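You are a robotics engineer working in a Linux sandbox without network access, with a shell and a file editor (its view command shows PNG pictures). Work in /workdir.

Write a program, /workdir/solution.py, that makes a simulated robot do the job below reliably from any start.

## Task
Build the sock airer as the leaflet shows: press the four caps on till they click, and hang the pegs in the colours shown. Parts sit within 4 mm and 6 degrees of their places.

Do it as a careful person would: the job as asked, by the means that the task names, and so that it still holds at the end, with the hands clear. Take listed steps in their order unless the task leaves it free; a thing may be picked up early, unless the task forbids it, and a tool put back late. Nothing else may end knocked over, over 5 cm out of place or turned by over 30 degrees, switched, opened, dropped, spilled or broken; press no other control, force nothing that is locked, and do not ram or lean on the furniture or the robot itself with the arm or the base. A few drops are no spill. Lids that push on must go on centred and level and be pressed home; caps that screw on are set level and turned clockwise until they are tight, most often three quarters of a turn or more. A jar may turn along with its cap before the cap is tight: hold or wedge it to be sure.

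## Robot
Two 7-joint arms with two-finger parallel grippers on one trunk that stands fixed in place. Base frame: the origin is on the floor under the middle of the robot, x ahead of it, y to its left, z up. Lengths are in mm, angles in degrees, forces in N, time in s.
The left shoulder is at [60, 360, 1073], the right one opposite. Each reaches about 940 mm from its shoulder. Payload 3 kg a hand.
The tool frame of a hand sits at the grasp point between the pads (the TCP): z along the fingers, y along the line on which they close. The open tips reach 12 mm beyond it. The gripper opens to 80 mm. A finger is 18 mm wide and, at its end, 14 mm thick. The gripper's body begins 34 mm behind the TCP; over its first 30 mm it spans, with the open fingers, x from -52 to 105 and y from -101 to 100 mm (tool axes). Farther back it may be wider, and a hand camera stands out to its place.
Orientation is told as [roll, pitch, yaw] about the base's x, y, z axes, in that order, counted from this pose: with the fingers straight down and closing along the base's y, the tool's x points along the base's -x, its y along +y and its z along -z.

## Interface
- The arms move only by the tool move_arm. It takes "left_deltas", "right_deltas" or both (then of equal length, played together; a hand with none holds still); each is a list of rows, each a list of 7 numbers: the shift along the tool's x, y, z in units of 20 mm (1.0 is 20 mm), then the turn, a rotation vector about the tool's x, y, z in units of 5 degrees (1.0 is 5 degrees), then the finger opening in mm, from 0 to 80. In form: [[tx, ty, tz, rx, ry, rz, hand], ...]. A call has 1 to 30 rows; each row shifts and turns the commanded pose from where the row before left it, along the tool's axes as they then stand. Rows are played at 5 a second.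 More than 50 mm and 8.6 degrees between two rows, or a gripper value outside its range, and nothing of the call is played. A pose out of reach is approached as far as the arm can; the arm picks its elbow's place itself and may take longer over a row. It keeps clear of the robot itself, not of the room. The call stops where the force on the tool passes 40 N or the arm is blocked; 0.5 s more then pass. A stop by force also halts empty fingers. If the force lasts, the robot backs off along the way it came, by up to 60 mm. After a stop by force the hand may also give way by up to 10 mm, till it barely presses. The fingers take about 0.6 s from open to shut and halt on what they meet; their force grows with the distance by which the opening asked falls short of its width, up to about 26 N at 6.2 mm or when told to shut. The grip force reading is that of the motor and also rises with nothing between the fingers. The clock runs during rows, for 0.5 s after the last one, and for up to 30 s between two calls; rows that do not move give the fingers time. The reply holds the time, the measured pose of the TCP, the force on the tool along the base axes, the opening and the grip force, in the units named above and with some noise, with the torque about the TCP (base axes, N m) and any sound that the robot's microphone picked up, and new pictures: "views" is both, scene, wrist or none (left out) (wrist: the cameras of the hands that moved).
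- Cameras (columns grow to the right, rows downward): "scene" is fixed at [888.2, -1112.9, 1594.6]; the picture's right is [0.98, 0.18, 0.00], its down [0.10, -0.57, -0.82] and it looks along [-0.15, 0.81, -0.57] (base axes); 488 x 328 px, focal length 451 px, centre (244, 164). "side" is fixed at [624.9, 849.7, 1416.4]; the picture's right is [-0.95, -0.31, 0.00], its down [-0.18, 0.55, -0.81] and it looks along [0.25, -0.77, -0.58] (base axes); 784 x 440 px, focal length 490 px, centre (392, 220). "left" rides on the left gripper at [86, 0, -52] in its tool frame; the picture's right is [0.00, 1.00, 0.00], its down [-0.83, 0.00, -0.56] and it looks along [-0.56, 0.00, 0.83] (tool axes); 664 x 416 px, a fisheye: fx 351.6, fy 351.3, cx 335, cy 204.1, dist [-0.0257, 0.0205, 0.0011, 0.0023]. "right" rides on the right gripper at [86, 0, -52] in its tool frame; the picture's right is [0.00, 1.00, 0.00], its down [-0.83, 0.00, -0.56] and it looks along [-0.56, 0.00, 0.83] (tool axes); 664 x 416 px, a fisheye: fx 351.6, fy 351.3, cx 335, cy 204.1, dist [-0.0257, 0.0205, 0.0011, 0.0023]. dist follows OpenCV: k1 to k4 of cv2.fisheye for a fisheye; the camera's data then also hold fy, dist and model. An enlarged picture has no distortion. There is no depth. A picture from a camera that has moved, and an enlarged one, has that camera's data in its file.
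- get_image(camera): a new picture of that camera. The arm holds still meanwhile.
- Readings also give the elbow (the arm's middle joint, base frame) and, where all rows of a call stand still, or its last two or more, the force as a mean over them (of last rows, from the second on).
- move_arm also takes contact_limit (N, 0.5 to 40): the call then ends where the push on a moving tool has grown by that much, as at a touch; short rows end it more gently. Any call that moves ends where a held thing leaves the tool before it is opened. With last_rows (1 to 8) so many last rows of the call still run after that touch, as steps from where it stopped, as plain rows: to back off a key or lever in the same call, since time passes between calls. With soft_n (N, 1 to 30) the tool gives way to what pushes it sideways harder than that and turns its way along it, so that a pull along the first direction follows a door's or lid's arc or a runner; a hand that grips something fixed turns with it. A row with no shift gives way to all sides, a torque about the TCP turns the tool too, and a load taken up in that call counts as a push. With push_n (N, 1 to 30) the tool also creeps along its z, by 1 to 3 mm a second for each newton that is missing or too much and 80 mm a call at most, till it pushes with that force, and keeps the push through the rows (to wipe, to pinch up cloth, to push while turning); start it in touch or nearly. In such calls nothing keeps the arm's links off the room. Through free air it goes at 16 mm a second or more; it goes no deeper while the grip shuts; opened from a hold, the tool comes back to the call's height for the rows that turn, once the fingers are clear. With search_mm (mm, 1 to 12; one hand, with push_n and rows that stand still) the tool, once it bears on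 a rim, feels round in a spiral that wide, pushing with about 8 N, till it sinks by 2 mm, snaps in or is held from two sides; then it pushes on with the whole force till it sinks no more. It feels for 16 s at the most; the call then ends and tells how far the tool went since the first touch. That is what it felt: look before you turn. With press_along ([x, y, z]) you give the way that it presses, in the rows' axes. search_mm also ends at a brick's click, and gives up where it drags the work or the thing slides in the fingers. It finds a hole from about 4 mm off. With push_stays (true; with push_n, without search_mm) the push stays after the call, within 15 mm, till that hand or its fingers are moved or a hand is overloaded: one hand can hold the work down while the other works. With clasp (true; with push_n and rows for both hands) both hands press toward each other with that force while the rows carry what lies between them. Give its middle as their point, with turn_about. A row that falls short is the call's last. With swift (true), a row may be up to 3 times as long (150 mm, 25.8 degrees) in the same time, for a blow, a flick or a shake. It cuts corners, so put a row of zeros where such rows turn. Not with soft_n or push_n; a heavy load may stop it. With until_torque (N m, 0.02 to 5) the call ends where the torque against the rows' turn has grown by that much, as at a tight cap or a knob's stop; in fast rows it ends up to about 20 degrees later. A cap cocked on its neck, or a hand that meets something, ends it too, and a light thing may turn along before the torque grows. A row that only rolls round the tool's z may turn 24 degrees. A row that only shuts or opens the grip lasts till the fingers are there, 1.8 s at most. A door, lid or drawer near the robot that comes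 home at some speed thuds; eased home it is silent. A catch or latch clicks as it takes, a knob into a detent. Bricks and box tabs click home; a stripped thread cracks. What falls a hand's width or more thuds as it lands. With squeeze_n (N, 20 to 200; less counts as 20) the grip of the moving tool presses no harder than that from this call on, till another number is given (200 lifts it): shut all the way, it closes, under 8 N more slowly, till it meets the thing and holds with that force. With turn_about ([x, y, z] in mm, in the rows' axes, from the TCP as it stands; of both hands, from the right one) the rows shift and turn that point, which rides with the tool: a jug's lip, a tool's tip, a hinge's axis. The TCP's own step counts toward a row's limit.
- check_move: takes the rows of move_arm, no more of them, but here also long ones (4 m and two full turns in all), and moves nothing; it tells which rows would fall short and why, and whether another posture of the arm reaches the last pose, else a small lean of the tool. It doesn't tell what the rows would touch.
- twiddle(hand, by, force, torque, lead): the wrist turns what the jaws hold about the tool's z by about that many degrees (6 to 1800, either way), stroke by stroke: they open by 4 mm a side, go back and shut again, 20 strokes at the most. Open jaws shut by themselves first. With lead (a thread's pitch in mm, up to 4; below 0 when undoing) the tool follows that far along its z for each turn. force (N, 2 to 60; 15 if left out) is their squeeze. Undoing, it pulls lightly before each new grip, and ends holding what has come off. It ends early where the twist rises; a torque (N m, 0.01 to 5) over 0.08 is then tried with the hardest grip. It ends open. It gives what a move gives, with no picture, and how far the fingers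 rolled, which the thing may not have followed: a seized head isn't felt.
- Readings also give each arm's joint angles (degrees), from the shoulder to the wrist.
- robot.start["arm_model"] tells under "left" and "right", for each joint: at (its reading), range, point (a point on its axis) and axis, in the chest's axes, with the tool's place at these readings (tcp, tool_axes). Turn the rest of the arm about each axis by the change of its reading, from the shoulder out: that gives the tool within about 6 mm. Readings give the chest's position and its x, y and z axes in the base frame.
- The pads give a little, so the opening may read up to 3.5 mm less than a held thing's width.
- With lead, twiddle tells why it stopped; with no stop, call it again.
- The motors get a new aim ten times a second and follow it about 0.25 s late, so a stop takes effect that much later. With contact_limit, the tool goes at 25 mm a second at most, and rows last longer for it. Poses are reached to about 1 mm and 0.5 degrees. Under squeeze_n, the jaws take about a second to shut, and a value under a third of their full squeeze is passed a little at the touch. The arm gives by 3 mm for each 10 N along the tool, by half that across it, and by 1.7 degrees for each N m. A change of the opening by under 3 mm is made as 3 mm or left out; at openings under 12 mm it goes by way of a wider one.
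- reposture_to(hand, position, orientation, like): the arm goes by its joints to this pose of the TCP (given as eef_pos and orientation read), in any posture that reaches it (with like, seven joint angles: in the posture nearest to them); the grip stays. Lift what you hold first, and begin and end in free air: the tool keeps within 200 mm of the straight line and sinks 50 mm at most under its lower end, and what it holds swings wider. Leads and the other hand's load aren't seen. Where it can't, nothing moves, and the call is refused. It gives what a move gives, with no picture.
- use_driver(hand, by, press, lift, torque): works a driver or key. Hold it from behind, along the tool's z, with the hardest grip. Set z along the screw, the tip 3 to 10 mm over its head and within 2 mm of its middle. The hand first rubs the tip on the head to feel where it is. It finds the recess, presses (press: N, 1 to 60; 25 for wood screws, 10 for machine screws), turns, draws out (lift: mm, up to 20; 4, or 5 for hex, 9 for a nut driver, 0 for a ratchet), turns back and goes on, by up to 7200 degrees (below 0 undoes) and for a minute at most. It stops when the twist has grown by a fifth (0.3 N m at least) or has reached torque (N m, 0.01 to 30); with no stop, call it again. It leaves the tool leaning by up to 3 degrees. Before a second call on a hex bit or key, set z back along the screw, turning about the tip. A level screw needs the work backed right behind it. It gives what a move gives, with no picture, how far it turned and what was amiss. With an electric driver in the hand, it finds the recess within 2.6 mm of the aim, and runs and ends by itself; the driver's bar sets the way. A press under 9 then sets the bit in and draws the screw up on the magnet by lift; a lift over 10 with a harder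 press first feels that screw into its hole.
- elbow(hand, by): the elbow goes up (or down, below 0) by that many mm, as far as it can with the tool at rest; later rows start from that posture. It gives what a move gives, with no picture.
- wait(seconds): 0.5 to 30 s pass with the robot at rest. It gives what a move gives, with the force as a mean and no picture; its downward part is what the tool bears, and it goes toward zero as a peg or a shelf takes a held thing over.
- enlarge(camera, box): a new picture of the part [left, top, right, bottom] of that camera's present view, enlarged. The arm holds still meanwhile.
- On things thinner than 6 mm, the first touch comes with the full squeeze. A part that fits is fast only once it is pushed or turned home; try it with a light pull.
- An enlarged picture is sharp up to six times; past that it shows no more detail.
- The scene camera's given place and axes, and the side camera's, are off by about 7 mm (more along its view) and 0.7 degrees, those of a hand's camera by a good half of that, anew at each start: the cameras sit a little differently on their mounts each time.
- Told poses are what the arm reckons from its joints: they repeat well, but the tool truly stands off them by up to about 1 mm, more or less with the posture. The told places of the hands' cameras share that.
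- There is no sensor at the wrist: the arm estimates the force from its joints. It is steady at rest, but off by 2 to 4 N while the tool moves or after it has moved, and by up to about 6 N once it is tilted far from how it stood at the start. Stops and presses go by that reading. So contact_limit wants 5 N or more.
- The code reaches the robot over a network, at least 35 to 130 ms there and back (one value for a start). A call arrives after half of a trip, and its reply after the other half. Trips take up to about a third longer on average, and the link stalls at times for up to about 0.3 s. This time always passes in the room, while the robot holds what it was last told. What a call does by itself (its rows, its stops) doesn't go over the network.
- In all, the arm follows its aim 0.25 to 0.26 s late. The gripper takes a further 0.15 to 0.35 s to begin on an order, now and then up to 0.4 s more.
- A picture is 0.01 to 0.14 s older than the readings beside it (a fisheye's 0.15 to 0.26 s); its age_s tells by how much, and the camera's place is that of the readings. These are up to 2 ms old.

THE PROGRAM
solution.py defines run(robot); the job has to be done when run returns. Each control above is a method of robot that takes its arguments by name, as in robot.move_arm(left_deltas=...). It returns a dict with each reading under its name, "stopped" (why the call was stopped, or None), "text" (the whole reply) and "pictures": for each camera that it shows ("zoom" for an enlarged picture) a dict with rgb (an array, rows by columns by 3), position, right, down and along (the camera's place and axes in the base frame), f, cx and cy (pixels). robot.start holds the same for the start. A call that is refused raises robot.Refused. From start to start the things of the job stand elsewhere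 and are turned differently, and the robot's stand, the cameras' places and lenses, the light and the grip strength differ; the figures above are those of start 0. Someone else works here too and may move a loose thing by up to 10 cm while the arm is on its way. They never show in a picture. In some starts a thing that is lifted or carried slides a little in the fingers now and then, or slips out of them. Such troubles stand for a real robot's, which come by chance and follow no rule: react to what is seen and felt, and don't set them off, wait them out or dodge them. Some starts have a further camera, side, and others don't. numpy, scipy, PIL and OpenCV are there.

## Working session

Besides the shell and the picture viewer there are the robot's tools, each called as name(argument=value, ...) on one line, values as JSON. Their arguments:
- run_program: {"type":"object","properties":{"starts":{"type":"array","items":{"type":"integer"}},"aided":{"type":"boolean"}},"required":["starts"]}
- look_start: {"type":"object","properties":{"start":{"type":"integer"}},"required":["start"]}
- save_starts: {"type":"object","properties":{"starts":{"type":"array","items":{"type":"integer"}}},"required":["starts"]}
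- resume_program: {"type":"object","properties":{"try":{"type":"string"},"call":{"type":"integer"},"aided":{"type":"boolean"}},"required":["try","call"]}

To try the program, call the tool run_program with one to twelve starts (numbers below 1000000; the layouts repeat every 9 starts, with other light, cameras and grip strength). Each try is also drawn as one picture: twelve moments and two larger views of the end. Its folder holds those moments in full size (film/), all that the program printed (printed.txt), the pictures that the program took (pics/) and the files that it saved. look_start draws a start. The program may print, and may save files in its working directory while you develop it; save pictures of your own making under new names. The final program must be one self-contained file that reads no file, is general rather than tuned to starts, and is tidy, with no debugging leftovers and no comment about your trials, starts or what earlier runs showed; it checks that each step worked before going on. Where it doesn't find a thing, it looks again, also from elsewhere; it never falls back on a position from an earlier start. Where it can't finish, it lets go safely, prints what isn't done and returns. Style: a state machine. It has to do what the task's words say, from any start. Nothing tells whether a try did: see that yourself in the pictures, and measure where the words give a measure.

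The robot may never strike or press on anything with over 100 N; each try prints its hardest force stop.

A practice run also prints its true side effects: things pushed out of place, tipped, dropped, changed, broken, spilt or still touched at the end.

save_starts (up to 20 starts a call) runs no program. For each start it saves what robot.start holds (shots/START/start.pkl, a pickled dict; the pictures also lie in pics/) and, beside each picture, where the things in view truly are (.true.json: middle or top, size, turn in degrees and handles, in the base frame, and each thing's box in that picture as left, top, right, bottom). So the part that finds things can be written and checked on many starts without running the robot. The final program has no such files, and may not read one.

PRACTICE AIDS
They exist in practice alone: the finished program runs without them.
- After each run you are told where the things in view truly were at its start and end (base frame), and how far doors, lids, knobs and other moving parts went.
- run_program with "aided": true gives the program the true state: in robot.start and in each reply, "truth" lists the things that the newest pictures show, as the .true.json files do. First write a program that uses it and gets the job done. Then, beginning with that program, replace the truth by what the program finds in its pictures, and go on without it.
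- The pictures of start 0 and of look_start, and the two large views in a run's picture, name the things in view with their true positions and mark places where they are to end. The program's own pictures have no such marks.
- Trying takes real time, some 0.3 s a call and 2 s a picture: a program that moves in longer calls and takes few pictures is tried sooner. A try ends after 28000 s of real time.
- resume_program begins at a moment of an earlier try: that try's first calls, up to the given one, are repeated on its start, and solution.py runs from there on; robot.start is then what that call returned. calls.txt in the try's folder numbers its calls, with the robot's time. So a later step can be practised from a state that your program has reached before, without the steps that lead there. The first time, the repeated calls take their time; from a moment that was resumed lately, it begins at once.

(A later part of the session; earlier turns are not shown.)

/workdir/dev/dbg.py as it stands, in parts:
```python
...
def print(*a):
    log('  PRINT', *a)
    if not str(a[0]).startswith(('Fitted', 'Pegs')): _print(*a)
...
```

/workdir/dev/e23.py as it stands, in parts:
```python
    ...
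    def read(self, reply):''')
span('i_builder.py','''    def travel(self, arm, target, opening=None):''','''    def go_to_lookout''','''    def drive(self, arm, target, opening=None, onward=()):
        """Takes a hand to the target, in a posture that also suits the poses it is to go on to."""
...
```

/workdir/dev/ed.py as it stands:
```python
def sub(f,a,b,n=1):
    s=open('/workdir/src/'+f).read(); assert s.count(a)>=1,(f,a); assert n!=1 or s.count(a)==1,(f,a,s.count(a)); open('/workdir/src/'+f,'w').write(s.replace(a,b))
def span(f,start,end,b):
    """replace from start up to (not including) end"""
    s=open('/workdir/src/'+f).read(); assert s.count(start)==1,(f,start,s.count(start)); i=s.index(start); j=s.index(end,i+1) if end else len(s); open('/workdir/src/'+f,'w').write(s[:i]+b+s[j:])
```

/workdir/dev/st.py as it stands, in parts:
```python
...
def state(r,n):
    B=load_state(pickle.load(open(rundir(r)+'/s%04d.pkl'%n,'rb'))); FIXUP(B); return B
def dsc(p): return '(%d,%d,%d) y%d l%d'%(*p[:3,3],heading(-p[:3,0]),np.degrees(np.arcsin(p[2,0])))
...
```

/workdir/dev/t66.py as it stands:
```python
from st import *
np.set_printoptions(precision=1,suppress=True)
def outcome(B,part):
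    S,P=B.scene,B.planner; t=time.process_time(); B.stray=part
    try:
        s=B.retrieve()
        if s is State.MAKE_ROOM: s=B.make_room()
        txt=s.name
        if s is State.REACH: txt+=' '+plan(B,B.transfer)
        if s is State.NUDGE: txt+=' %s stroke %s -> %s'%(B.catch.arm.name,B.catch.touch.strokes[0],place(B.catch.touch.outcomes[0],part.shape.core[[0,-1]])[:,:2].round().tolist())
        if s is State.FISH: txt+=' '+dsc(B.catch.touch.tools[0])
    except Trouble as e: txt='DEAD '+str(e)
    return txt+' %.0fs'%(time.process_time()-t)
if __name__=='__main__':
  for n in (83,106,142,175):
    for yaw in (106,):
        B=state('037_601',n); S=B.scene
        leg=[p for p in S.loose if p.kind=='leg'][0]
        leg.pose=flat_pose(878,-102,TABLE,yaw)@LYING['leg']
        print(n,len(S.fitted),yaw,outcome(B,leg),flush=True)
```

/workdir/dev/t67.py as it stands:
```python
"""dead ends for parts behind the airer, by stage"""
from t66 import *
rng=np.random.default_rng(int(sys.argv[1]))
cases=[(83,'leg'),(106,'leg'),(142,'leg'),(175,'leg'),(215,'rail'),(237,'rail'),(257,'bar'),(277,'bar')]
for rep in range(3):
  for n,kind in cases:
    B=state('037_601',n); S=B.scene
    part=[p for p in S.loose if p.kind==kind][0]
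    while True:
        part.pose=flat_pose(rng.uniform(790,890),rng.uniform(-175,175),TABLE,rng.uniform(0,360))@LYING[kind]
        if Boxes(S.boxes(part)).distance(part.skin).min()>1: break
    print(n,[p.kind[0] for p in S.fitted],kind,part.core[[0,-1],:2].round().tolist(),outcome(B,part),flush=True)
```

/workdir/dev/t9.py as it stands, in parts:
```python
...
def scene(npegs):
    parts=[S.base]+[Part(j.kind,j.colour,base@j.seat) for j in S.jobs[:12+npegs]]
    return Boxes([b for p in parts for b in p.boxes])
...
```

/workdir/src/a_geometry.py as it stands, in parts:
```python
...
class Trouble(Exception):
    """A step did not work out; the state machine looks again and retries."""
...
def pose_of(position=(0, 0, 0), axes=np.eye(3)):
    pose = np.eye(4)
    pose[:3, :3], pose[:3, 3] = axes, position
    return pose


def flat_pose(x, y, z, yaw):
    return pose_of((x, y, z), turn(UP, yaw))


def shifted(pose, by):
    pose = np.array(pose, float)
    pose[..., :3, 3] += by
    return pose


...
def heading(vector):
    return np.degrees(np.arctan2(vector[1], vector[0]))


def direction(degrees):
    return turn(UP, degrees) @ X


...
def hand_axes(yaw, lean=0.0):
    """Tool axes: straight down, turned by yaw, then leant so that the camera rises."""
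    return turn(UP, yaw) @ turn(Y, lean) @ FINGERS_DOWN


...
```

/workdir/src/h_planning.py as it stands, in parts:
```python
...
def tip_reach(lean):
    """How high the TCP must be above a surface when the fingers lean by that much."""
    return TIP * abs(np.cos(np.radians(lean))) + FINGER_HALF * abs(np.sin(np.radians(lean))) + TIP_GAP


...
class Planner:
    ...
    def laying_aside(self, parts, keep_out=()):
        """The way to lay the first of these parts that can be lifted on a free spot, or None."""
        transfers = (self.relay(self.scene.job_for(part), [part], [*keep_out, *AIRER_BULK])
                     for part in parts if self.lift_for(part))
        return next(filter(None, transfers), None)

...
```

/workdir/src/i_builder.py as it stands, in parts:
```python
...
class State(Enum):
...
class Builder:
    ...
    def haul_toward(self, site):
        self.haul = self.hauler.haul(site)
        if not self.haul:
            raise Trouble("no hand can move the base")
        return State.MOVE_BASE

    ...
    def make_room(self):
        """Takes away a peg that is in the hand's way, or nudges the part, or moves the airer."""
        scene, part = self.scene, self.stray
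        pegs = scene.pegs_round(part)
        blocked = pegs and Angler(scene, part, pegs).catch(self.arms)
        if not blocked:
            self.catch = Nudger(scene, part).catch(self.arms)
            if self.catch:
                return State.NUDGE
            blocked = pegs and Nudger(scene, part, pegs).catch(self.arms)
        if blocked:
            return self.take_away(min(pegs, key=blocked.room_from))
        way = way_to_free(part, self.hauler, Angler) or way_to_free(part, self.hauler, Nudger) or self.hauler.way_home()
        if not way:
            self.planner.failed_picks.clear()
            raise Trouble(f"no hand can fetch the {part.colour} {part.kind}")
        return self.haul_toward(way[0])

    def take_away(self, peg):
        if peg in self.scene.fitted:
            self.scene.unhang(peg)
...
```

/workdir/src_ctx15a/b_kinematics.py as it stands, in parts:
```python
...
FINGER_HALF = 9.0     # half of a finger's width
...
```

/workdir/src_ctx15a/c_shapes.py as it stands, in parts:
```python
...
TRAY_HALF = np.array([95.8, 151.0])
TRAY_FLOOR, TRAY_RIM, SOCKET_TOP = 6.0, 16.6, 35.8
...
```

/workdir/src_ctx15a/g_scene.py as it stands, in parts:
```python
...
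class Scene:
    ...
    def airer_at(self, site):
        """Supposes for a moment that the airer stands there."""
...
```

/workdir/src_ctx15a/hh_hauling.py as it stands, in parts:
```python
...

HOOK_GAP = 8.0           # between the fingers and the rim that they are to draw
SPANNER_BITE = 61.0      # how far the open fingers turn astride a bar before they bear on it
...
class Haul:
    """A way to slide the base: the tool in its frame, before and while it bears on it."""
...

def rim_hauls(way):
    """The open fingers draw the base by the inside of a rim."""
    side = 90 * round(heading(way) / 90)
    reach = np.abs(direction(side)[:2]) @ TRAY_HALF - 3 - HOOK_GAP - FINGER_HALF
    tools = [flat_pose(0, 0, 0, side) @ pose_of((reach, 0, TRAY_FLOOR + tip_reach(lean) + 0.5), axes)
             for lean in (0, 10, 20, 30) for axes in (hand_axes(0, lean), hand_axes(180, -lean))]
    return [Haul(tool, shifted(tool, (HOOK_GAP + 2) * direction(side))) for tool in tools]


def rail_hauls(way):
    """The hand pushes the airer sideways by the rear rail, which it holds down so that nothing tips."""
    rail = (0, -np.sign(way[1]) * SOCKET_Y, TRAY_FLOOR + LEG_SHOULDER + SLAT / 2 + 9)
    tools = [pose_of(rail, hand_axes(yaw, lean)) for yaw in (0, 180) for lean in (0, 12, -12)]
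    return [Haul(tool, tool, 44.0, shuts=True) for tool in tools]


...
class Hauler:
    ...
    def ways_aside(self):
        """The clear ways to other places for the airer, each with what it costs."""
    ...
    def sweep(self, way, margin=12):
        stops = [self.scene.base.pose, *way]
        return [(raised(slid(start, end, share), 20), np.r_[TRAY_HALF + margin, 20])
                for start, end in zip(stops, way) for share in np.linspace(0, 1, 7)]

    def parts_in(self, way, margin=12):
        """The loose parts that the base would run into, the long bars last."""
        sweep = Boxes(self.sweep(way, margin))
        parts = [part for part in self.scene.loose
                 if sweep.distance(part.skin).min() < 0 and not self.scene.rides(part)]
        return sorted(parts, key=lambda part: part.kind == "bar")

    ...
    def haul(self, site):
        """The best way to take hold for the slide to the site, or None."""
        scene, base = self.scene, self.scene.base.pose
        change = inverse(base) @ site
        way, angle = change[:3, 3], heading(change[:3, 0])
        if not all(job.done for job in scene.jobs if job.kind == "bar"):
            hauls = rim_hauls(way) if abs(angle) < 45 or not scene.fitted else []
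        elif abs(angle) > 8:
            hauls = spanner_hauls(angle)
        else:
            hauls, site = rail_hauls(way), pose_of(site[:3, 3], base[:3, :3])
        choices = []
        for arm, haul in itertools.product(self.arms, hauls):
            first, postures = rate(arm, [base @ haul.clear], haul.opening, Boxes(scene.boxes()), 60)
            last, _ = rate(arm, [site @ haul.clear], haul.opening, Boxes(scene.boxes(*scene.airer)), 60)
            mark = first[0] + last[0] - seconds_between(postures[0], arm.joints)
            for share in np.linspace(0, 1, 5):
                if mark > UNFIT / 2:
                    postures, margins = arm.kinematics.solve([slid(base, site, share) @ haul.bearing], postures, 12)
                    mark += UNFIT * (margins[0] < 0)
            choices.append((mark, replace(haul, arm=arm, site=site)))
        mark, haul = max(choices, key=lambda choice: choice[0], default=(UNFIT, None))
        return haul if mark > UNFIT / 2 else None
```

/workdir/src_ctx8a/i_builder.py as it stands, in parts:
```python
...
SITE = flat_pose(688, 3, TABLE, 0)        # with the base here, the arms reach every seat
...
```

```bash
cd /workdir/dev; pkill -f t67.py; cat > /tmp/e.py <<'EOF'
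from ed import *
span('hh_hauling.py','def rim_hauls(way):','def rail_hauls(way):','''def rim_hauls(way, may_push):
    """The open fingers draw the base by the inside of a rim, or push it by the outside of one."""
    side = 90 * round(heading(way) / 90)
    half, gap = np.abs(direction(side)[:2]) @ TRAY_HALF, HOOK_GAP + FINGER_HALF
    stands = [(half - gap - 3, TRAY_FLOOR + 0.5, lean) for lean in (0, 10, 20, 30)]
    stands += [(-half - gap - 4, 1.5, lean) for lean in (-10, -20, -30) if may_push]
    tools = [flat_pose(0, 0, 0, side) @ pose_of((reach, 0, floor + tip_reach(lean)), axes)
             for reach, floor, lean in stands for axes in (hand_axes(0, lean), hand_axes(180, -lean))]
    return [Haul(tool, shifted(tool, (HOOK_GAP + 2) * direction(side))) for tool in tools]


''')
sub('hh_hauling.py','rim_hauls(way) if abs','rim_hauls(way, bool(scene.fitted)) if abs')
sub('hh_hauling.py','that they are to draw','that they are to bear on')
sub('i_builder.py','''            raise Trouble(f"no hand can fetch the {part.colour} {part.kind}")
        return self.haul_toward(way[0])
''','''            raise Trouble(f"no hand can fetch the {part.colour} {part.kind}")
        in_the_way = [other for other in self.hauler.parts_in(way, 0) if other is not part]
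        self.transfer = self.planner.laying_aside(in_the_way, self.hauler.sweep(way, 40))
        return State.REACH if self.transfer else self.haul_toward(way[0])
''')
EOF
cat ed.py; PYTHONPATH=.:$PYTHONPATH python3 /tmp/e.py; sed -n 20,45p ../src/hh_hauling.py
cat > t68.py <<'EOF'
from t66 import *
for n in (106,142,175,215,237,257,277):
    B=state('037_601',n); S=B.scene; H=B.hauler
    out=[]
    for cost,way in H.ways_aside():
        if len(way)==1 and abs(heading(way[0][:3,0]))<5:
            h=H.haul(way[0])
            with S.airer_at(way[0]): g=H.haul(SITE)
            out.append('%d:%s/%s[%d]'%(way[0][1,3],h and h.arm.name[0]+dsc(h.clear).split(')')[1],g and g.arm.name[0]+dsc(g.clear).split(')')[1],len(H.parts_in(way,0))))
    print(n,[p.kind[0] for p in S.fitted],out)
EOF
export OMP_NUM_THREADS=1; python3 t68.py
```

```text
def sub(f,a,b,n=1):
    s=open('/workdir/src/'+f).read(); assert s.count(a)>=1,(f,a); assert n!=1 or s.count(a)==1,(f,a,s.count(a)); open('/workdir/src/'+f,'w').write(s.replace(a,b))
def span(f,start,end,b):
    """replace from start up to (not including) end"""
    s=open('/workdir/src/'+f).read(); assert s.count(start)==1,(f,start,s.count(start)); i=s.index(start); j=s.index(end,i+1) if end else len(s); open('/workdir/src/'+f,'w').write(s[:i]+b+s[j:])
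    site: np.ndarray = None


def rim_hauls(way, may_push):
    """The open fingers draw the base by the inside of a rim, or push it by the outside of one."""
    side = 90 * round(heading(way) / 90)
    half, gap = np.abs(direction(side)[:2]) @ TRAY_HALF, HOOK_GAP + FINGER_HALF
    stands = [(half - gap - 3, TRAY_FLOOR + 0.5, lean) for lean in (0, 10, 20, 30)]
    stands += [(-half - gap - 4, 1.5, lean) for lean in (-10, -20, -30) if may_push]
    tools = [flat_pose(0, 0, 0, side) @ pose_of((reach, 0, floor + tip_reach(lean)), axes)
             for reach, floor, lean in stands for axes in (hand_axes(0, lean), hand_axes(180, -lean))]
    return [Haul(tool, shifted(tool, (HOOK_GAP + 2) * direction(side))) for tool in tools]


def rail_hauls(way):
    """The hand pushes the airer sideways by the rear rail, which it holds down so that nothing tips."""
    rail = (0, -np.sign(way[1]) * SOCKET_Y, TRAY_FLOOR + LEG_SHOULDER + SLAT / 2 + 9)
    tools = [pose_of(rail, hand_axes(yaw, lean)) for yaw in (0, 180) for lean in (0, 12, -12)]
    return [Haul(tool, tool, 44.0, shuts=True) for tool in tools]


def spanner_hauls(angle):
    """The open fingers turn the airer by a bar, as a spanner would."""
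    bite, height = np.sign(angle) * SPANNER_BITE, TRAY_FLOOR + LEG_SHOULDER + 1.5 * SLAT + 3
    return [Haul(*(pose_of((x, 0, height), hand_axes(yaw + share * bite)) for share in (0.65, 1)))
            for x in ROWS.values() for yaw in (90, -90)]
106 ['l'] ['-67:l y90 l29/l y89 l29[1]', '73:r y-90 l29/l y90 l29[3]', '143:r y-90 l29/None[4]', '213:r y-90 l29/l y90 l29[5]', '283:r y89 l-19/l y90 l29[5]', '353:l y89 l29/l y90 l29[5]']
142 ['l', 'l'] ['-67:l y-89 l-19/l y-90 l-10[1]', '73:r y89 l-19/l y-89 l-19[2]', '143:r y89 l-19/None[3]', '213:r y89 l-19/l y-89 l-10[4]', '283:r y89 l-19/l y-89 l-10[4]', '353:l y-90 l-29/l y-89 l-10[4]']
175 ['l', 'l', 'l'] ['-67:l y-89 l-19/None[1]', '73:r y89 l-19/l y-89 l-19[2]', '143:r y89 l-19/None[2]', '213:r y89 l-19/l y-89 l-19[3]', '283:r y89 l-19/l y-89 l-19[3]', '353:r y-90 l29/l y-89 l-19[3]']
215 ['l', 'l', 'l', 'l'] ['-67:l y-89 l-19/None[1]', '73:r y89 l-19/l y90 l29[2]', '143:r y89 l-19/l y90 l29[2]', '213:r y89 l-19/l y90 l29[2]', '283:r y89 l-19/l y90 l29[2]', '353:r y-90 l29/l y90 l29[2]']
237 ['l', 'l', 'l', 'l', 'r'] ['-67:l y-89 l-29/None[1]', '73:None/l y-89 l-29[1]', '143:None/l y-89 l-29[1]', '213:None/l y-89 l-29[1]', '283:None/l y90 l29[1]', '353:None/l y90 l29[1]']
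257 ['l', 'l', 'l', 'l', 'r', 'r'] ['-67:l y-89 l-29/None[1]', '73:None/l y-89 l-29[0]', '143:None/l y-89 l-29[0]', '213:None/l y-89 l-29[0]', '283:None/l y-89 l-29[0]', '353:None/l y-89 l-29[0]']
277 ['l', 'l', 'l', 'l', 'r', 'r', 'b'] ['-67:l y-89 l-29/None[1]', '73:None/l y-89 l-29[0]', '143:None/l y-89 l-29[0]', '213:None/l y-89 l-29[0]', '283:None/l y-89 l-29[0]', '353:None/l y-89 l-29[0]']
```

```bash
cd /workdir; cmp solution.py dev/solution_043.py && echo same_as_043; wc -l solution.py; ls runs | tail -15; diff -ru src_ctx15a src 2>/dev/null | head -200 || true; ls; ls dev | head -100
```

```text
same_as_043
3081 solution.py
040_start603
041_start603
042_start603
043_start700
043_start701
043_start702
043_start703
043_start704
043_start705
043_start706
043_start707
043_start708
043_start709
043_start710
043_start711
diff -ru src_ctx15a/h_planning.py src/h_planning.py
--- src_ctx15a/h_planning.py	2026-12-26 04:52:48.490832182 +0000
+++ src/h_planning.py	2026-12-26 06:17:19.226197251 +0000
@@ -20,6 +20,12 @@
     return TIP * abs(np.cos(np.radians(lean))) + FINGER_HALF * abs(np.sin(np.radians(lean))) + TIP_GAP
 
 
+def is_behind_site(point, margin=0.0):
+    """Whether the arms would have to reach over the built airer to get there."""
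+    x, y = point[:2] - SITE[:2, 3]
+    return x > TRAY_HALF[0] - margin and abs(y) < TRAY_HALF[1] + 25 + margin
+
+
 @dataclass
 class Grasp:
     pose: np.ndarray     # the tool in the part's frame
@@ -313,7 +319,7 @@
         room = np.minimum(self.scene.ground[cells_of(skins)].min(1), obstacles.distance(skins).min(1))
         costs = np.linalg.norm(places[:, :2] - near[:2], axis=1) / 80 - np.minimum(room, 45) / 6
         costs += np.maximum(places[:, 0] - 780, 0) / 30
-        order = [k for k in np.argsort(costs) if room[k] > 14]
+        order = [k for k in np.argsort(costs) if room[k] > 14 and not is_behind_site(places[k], 15)]
         return poses[order], costs[order]
 
     def onward(self, job):
diff -ru src_ctx15a/hh_hauling.py src/hh_hauling.py
--- src_ctx15a/hh_hauling.py	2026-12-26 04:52:48.490905145 +0000
+++ src/hh_hauling.py	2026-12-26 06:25:37.662432703 +0000
@@ -4,7 +4,7 @@
 # Sliding the base along the table
 # --------------------------------------------------------------------------
 
-HOOK_GAP = 8.0           # between the fingers and the rim that they are to draw
+HOOK_GAP = 8.0           # between the fingers and the rim that they are to bear on
 SPANNER_BITE = 61.0      # how far the open fingers turn astride a bar before they bear on it
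 SWING_RADIUS = 80.0      # the airer is turned on a curve, which keeps its corners on the table
 
@@ -20,12 +20,14 @@
     site: np.ndarray = None
 
 
-def rim_hauls(way):
-    """The open fingers draw the base by the inside of a rim."""
+def rim_hauls(way, may_push):
+    """The open fingers draw the base by the inside of a rim, or push it by the outside of one."""
     side = 90 * round(heading(way) / 90)
-    reach = np.abs(direction(side)[:2]) @ TRAY_HALF - 3 - HOOK_GAP - FINGER_HALF
-    tools = [flat_pose(0, 0, 0, side) @ pose_of((reach, 0, TRAY_FLOOR + tip_reach(lean) + 0.5), axes)
-             for lean in (0, 10, 20, 30) for axes in (hand_axes(0, lean), hand_axes(180, -lean))]
+    half, gap = np.abs(direction(side)[:2]) @ TRAY_HALF, HOOK_GAP + FINGER_HALF
+    stands = [(half - gap - 3, TRAY_FLOOR + 0.5, lean) for lean in (0, 10, 20, 30)]
+    stands += [(-half - gap - 4, 1.5, lean) for lean in (-10, -20, -30) if may_push]
+    tools = [flat_pose(0, 0, 0, side) @ pose_of((reach, 0, floor + tip_reach(lean)), axes)
+             for reach, floor, lean in stands for axes in (hand_axes(0, lean), hand_axes(180, -lean))]
     return [Haul(tool, shifted(tool, (HOOK_GAP + 2) * direction(side))) for tool in tools]
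 
 
@@ -112,7 +114,7 @@
         change = inverse(base) @ site
         way, angle = change[:3, 3], heading(change[:3, 0])
         if not all(job.done for job in scene.jobs if job.kind == "bar"):
-            hauls = rim_hauls(way) if abs(angle) < 45 or not scene.fitted else []
+            hauls = rim_hauls(way, bool(scene.fitted)) if abs(angle) < 45 or not scene.fitted else []
         elif abs(angle) > 8:
             hauls = spanner_hauls(angle)
         else:
diff -ru src_ctx15a/i_builder.py src/i_builder.py
--- src_ctx15a/i_builder.py	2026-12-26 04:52:48.490488536 +0000
+++ src/i_builder.py	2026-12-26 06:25:37.663240020 +0000
@@ -155,9 +155,11 @@
             if self.transfer:
                 return State.REACH
         parts = [part for part in scene.parts_for(job) if not part.askew]
-        fallen = [part for part in scene.loose if part.askew and (self.setbacks < 6 or part.is_like(job) and not parts)]
-        if fallen:
-            self.stray = max(fallen, key=lambda part: part.centre[2])
+        strays = [part for part in scene.loose if self.setbacks < 6 or part.is_like(job) and not parts]
+        is_growing = job.kind not in ("cap", "peg")
+        strays = [part for part in strays if part.askew or is_growing and is_behind_site(part.centre)]
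+        if strays:
+            self.stray = max(strays, key=lambda part: part.centre[2])
             return State.RETRIEVE
         if not parts:
             self.setbacks += 3       # each search for it has been thorough
@@ -250,7 +252,9 @@
         if not way:
             self.planner.failed_picks.clear()
             raise Trouble(f"no hand can fetch the {part.colour} {part.kind}")
-        return self.haul_toward(way[0])
+        in_the_way = [other for other in self.hauler.parts_in(way, 0) if other is not part]
+        self.transfer = self.planner.laying_aside(in_the_way, self.hauler.sweep(way, 40))
+        return State.REACH if self.transfer else self.haul_toward(way[0])
 
     def take_away(self, peg):
         if peg in self.scene.fitted:
dev
pics
runs
shots
solution.py
src
src_ctx10a
src_ctx11a
src_ctx12a
src_ctx13a
src_ctx14a
src_ctx15a
src_ctx4
src_ctx7
src_ctx8a
src_ctx9a
start0
view
cal1.py
cal2.py
cases.txt
col.py
d1.py
dbg.py
dm.py
e1.py
e10.py
e11.py
e12.py
e13.py
e2.py
e20.py
e21.py
e22.py
e23.py
e3.py
e4.py
e5.py
e6.py
e7.py
e8.py
e9.py
e_b.npy
e_right0.npy
ed.py
f1.py
f2.py
f3.py
inhand.pkl
inhand0.pkl
inhand1.pkl
kfit.py
lay.py
layouts.pkl
ld.py
lg.sh
m1.log
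m1.py
m2.log
m2.py
m3.py
m4.py
mk.py
mklay.py
mklay2.py
mock.log
mock.py
mont.py
multi.py
ov.py
p1.py
pm.py
post.pkl
q.py
rf.py
rows.pkl
rp.py
s1.py
s2.py
sb.py
shade
show.py
show.sh
solution_043.py
st.py
t1.py
t10.py
t11.py
t12.py
t13.py
t14.py
t15.py
t16.py
t17.py
t18.py
t19.py
t2.py
t20.py
t21.py
t22.py
t23.py
t24.py
t25.py
t26.py
t27.py
t28.py
t29.py
t3.py
t30.py
t31.py
t32.py
t33.py
t34.py
t35.py
t36.py
t37.py
t38.py
t39.py
```

```bash
cd /workdir; cat src/hh_hauling.py; cat dev/t66.py dev/t67.py dev/t68.py
```

```text
# --------------------------------------------------------------------------
# Sliding the base along the table
# --------------------------------------------------------------------------

HOOK_GAP = 8.0           # between the fingers and the rim that they are to bear on
SPANNER_BITE = 61.0      # how far the open fingers turn astride a bar before they bear on it
SWING_RADIUS = 80.0      # the airer is turned on a curve, which keeps its corners on the table


@dataclass
class Haul:
    """A way to slide the base: the tool in its frame, before and while it bears on it."""
    clear: np.ndarray
    bearing: np.ndarray
    opening: float = 80.0
    shuts: bool = False
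    arm: Arm = None
    site: np.ndarray = None


def rim_hauls(way, may_push):
    """The open fingers draw the base by the inside of a rim, or push it by the outside of one."""
    side = 90 * round(heading(way) / 90)
    half, gap = np.abs(direction(side)[:2]) @ TRAY_HALF, HOOK_GAP + FINGER_HALF
    stands = [(half - gap - 3, TRAY_FLOOR + 0.5, lean) for lean in (0, 10, 20, 30)]
    stands += [(-half - gap - 4, 1.5, lean) for lean in (-10, -20, -30) if may_push]
    tools = [flat_pose(0, 0, 0, side) @ pose_of((reach, 0, floor + tip_reach(lean)), axes)
             for reach, floor, lean in stands for axes in (hand_axes(0, lean), hand_axes(180, -lean))]
    return [Haul(tool, shifted(tool, (HOOK_GAP + 2) * direction(side))) for tool in tools]


def rail_hauls(way):
    """The hand pushes the airer sideways by the rear rail, which it holds down so that nothing tips."""
    rail = (0, -np.sign(way[1]) * SOCKET_Y, TRAY_FLOOR + LEG_SHOULDER + SLAT / 2 + 9)
    tools = [pose_of(rail, hand_axes(yaw, lean)) for yaw in (0, 180) for lean in (0, 12, -12)]
    return [Haul(tool, tool, 44.0, shuts=True) for tool in tools]


def spanner_hauls(angle):
    """The open fingers turn the airer by a bar, as a spanner would."""
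    bite, height = np.sign(angle) * SPANNER_BITE, TRAY_FLOOR + LEG_SHOULDER + 1.5 * SLAT + 3
    return [Haul(*(pose_of((x, 0, height), hand_axes(yaw + share * bite)) for share in (0.65, 1)))
            for x in ROWS.values() for yaw in (90, -90)]


def slid(start, end, share):
    """A pose on the arc from one place of the base to another."""
    change = inverse(start) @ end
    angle = heading(change[:3, 0])
    chord = change[:3, 3] * share * np.sinc(share * angle / 360) / np.sinc(angle / 360)
    return start @ pose_of(turn(UP, (share - 1) * angle / 2) @ chord, turn(UP, share * angle))


def swung(pose, angle, side):
    pivot = pose_of(side * SWING_RADIUS * Y)
    return pose @ pivot @ flat_pose(0, 0, 0, angle) @ inverse(pivot)


class Hauler:
    """Plans the base's ways; a way is a list of the places where it stops."""

    def __init__(self, scene, arms):
        self.scene, self.arms = scene, arms

    def way_home(self):
        """To the site; an airer is swung square first, and then shifted sideways."""
        base = self.scene.base.pose
        yaw = heading(base[:3, 0])
        if not self.scene.fitted:
            return [SITE] if np.abs(base - SITE)[:2, 3].max() > 14 or abs(yaw) > 6 else []
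        way = [swung(base, -yaw, np.sign(yaw))] if abs(yaw) > 8 else []
        return way + [SITE] * int(abs([base, *way][-1][1, 3] - SITE[1, 3]) > 25)

    def ways_aside(self):
        """The clear ways to other places for the airer, each with what it costs."""
        base = self.scene.base.pose
        if abs(heading(base[:3, 0])) > 8:
            return []
        shifts = [[shifted(SITE, y * Y)] for y in range(-350, 351, 70) if abs(SITE[1, 3] + y - base[1, 3]) > 45]
        swings = [way + [swung([base, *way][-1], 90 * side, side)] for way in [[]] + shifts for side in (1, -1)]
        return [(len(way) + np.dot(apart(way[-1], SITE), (1 / 300, 1 / 45)) + len(self.parts_in(way, 0)), way)
                for way in shifts + swings if self.is_clear(way)]

    def sweep(self, way, margin=12):
        stops = [self.scene.base.pose, *way]
        return [(raised(slid(start, end, share), 20), np.r_[TRAY_HALF + margin, 20])
                for start, end in zip(stops, way) for share in np.linspace(0, 1, 7)]

    def parts_in(self, way, margin=12):
        """The loose parts that the base would run into, the long bars last."""
        sweep = Boxes(self.sweep(way, margin))
        parts = [part for part in self.scene.loose
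                 if sweep.distance(part.skin).min() < 0 and not self.scene.rides(part)]
        return sorted(parts, key=lambda part: part.kind == "bar")

    def is_clear(self, way):
        hx, hy = TRAY_HALF
        rims = spread(np.array([pose for pose, _ in self.sweep(way)]), along_loop(rounded(hx, hy, 11, 0), 20)[0])
        return Boxes(self.scene.block).distance(rims).min() > 12 and self.scene.ground[cells_of(rims)].min() > 0

    def can_go_and_return(self, way):
        stops = [self.scene.base.pose, *way]
        for start, end in [*zip(stops, way), *zip(way, stops)]:
            with self.scene.airer_at(start):
                if not self.haul(end):
                    return False
        return True

    def haul(self, site):
        """The best way to take hold for the slide to the site, or None."""
        scene, base = self.scene, self.scene.base.pose
        change = inverse(base) @ site
        way, angle = change[:3, 3], heading(change[:3, 0])
        if not all(job.done for job in scene.jobs if job.kind == "bar"):
            hauls = rim_hauls(way, bool(scene.fitted)) if abs(angle) < 45 or not scene.fitted else []
        elif abs(angle) > 8:
            hauls = spanner_hauls(angle)
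        else:
            hauls, site = rail_hauls(way), pose_of(site[:3, 3], base[:3, :3])
        choices = []
        for arm, haul in itertools.product(self.arms, hauls):
            first, postures = rate(arm, [base @ haul.clear], haul.opening, Boxes(scene.boxes()), 60)
            last, _ = rate(arm, [site @ haul.clear], haul.opening, Boxes(scene.boxes(*scene.airer)), 60)
            mark = first[0] + last[0] - seconds_between(postures[0], arm.joints)
            for share in np.linspace(0, 1, 5):
                if mark > UNFIT / 2:
                    postures, margins = arm.kinematics.solve([slid(base, site, share) @ haul.bearing], postures, 12)
                    mark += UNFIT * (margins[0] < 0)
            choices.append((mark, replace(haul, arm=arm, site=site)))
        mark, haul = max(choices, key=lambda choice: choice[0], default=(UNFIT, None))
        return haul if mark > UNFIT / 2 else None
from st import *
np.set_printoptions(precision=1,suppress=True)
def outcome(B,part):
    S,P=B.scene,B.planner; t=time.process_time(); B.stray=part
    try:
        s=B.retrieve()
        if s is State.MAKE_ROOM: s=B.make_room()
        txt=s.name
        if s is State.REACH: txt+=' '+plan(B,B.transfer)
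        if s is State.NUDGE: txt+=' %s stroke %s -> %s'%(B.catch.arm.name,B.catch.touch.strokes[0],place(B.catch.touch.outcomes[0],part.shape.core[[0,-1]])[:,:2].round().tolist())
        if s is State.FISH: txt+=' '+dsc(B.catch.touch.tools[0])
    except Trouble as e: txt='DEAD '+str(e)
    return txt+' %.0fs'%(time.process_time()-t)
if __name__=='__main__':
  for n in (83,106,142,175):
    for yaw in (106,):
        B=state('037_601',n); S=B.scene
        leg=[p for p in S.loose if p.kind=='leg'][0]
        leg.pose=flat_pose(878,-102,TABLE,yaw)@LYING['leg']
        print(n,len(S.fitted),yaw,outcome(B,leg),flush=True)
"""dead ends for parts behind the airer, by stage"""
from t66 import *
rng=np.random.default_rng(int(sys.argv[1]))
cases=[(83,'leg'),(106,'leg'),(142,'leg'),(175,'leg'),(215,'rail'),(237,'rail'),(257,'bar'),(277,'bar')]
for rep in range(3):
  for n,kind in cases:
    B=state('037_601',n); S=B.scene
    part=[p for p in S.loose if p.kind==kind][0]
    while True:
        part.pose=flat_pose(rng.uniform(790,890),rng.uniform(-175,175),TABLE,rng.uniform(0,360))@LYING[kind]
        if Boxes(S.boxes(part)).distance(part.skin).min()>1: break
    print(n,[p.kind[0] for p in S.fitted],kind,part.core[[0,-1],:2].round().tolist(),outcome(B,part),flush=True)
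from t66 import *
for n in (106,142,175,215,237,257,277):
    B=state('037_601',n); S=B.scene; H=B.hauler
    out=[]
    for cost,way in H.ways_aside():
        if len(way)==1 and abs(heading(way[0][:3,0]))<5:
            h=H.haul(way[0])
            with S.airer_at(way[0]): g=H.haul(SITE)
            out.append('%d:%s/%s[%d]'%(way[0][1,3],h and h.arm.name[0]+dsc(h.clear).split(')')[1],g and g.arm.name[0]+dsc(g.clear).split(')')[1],len(H.parts_in(way,0))))
    print(n,[p.kind[0] for p in S.fitted],out)
```

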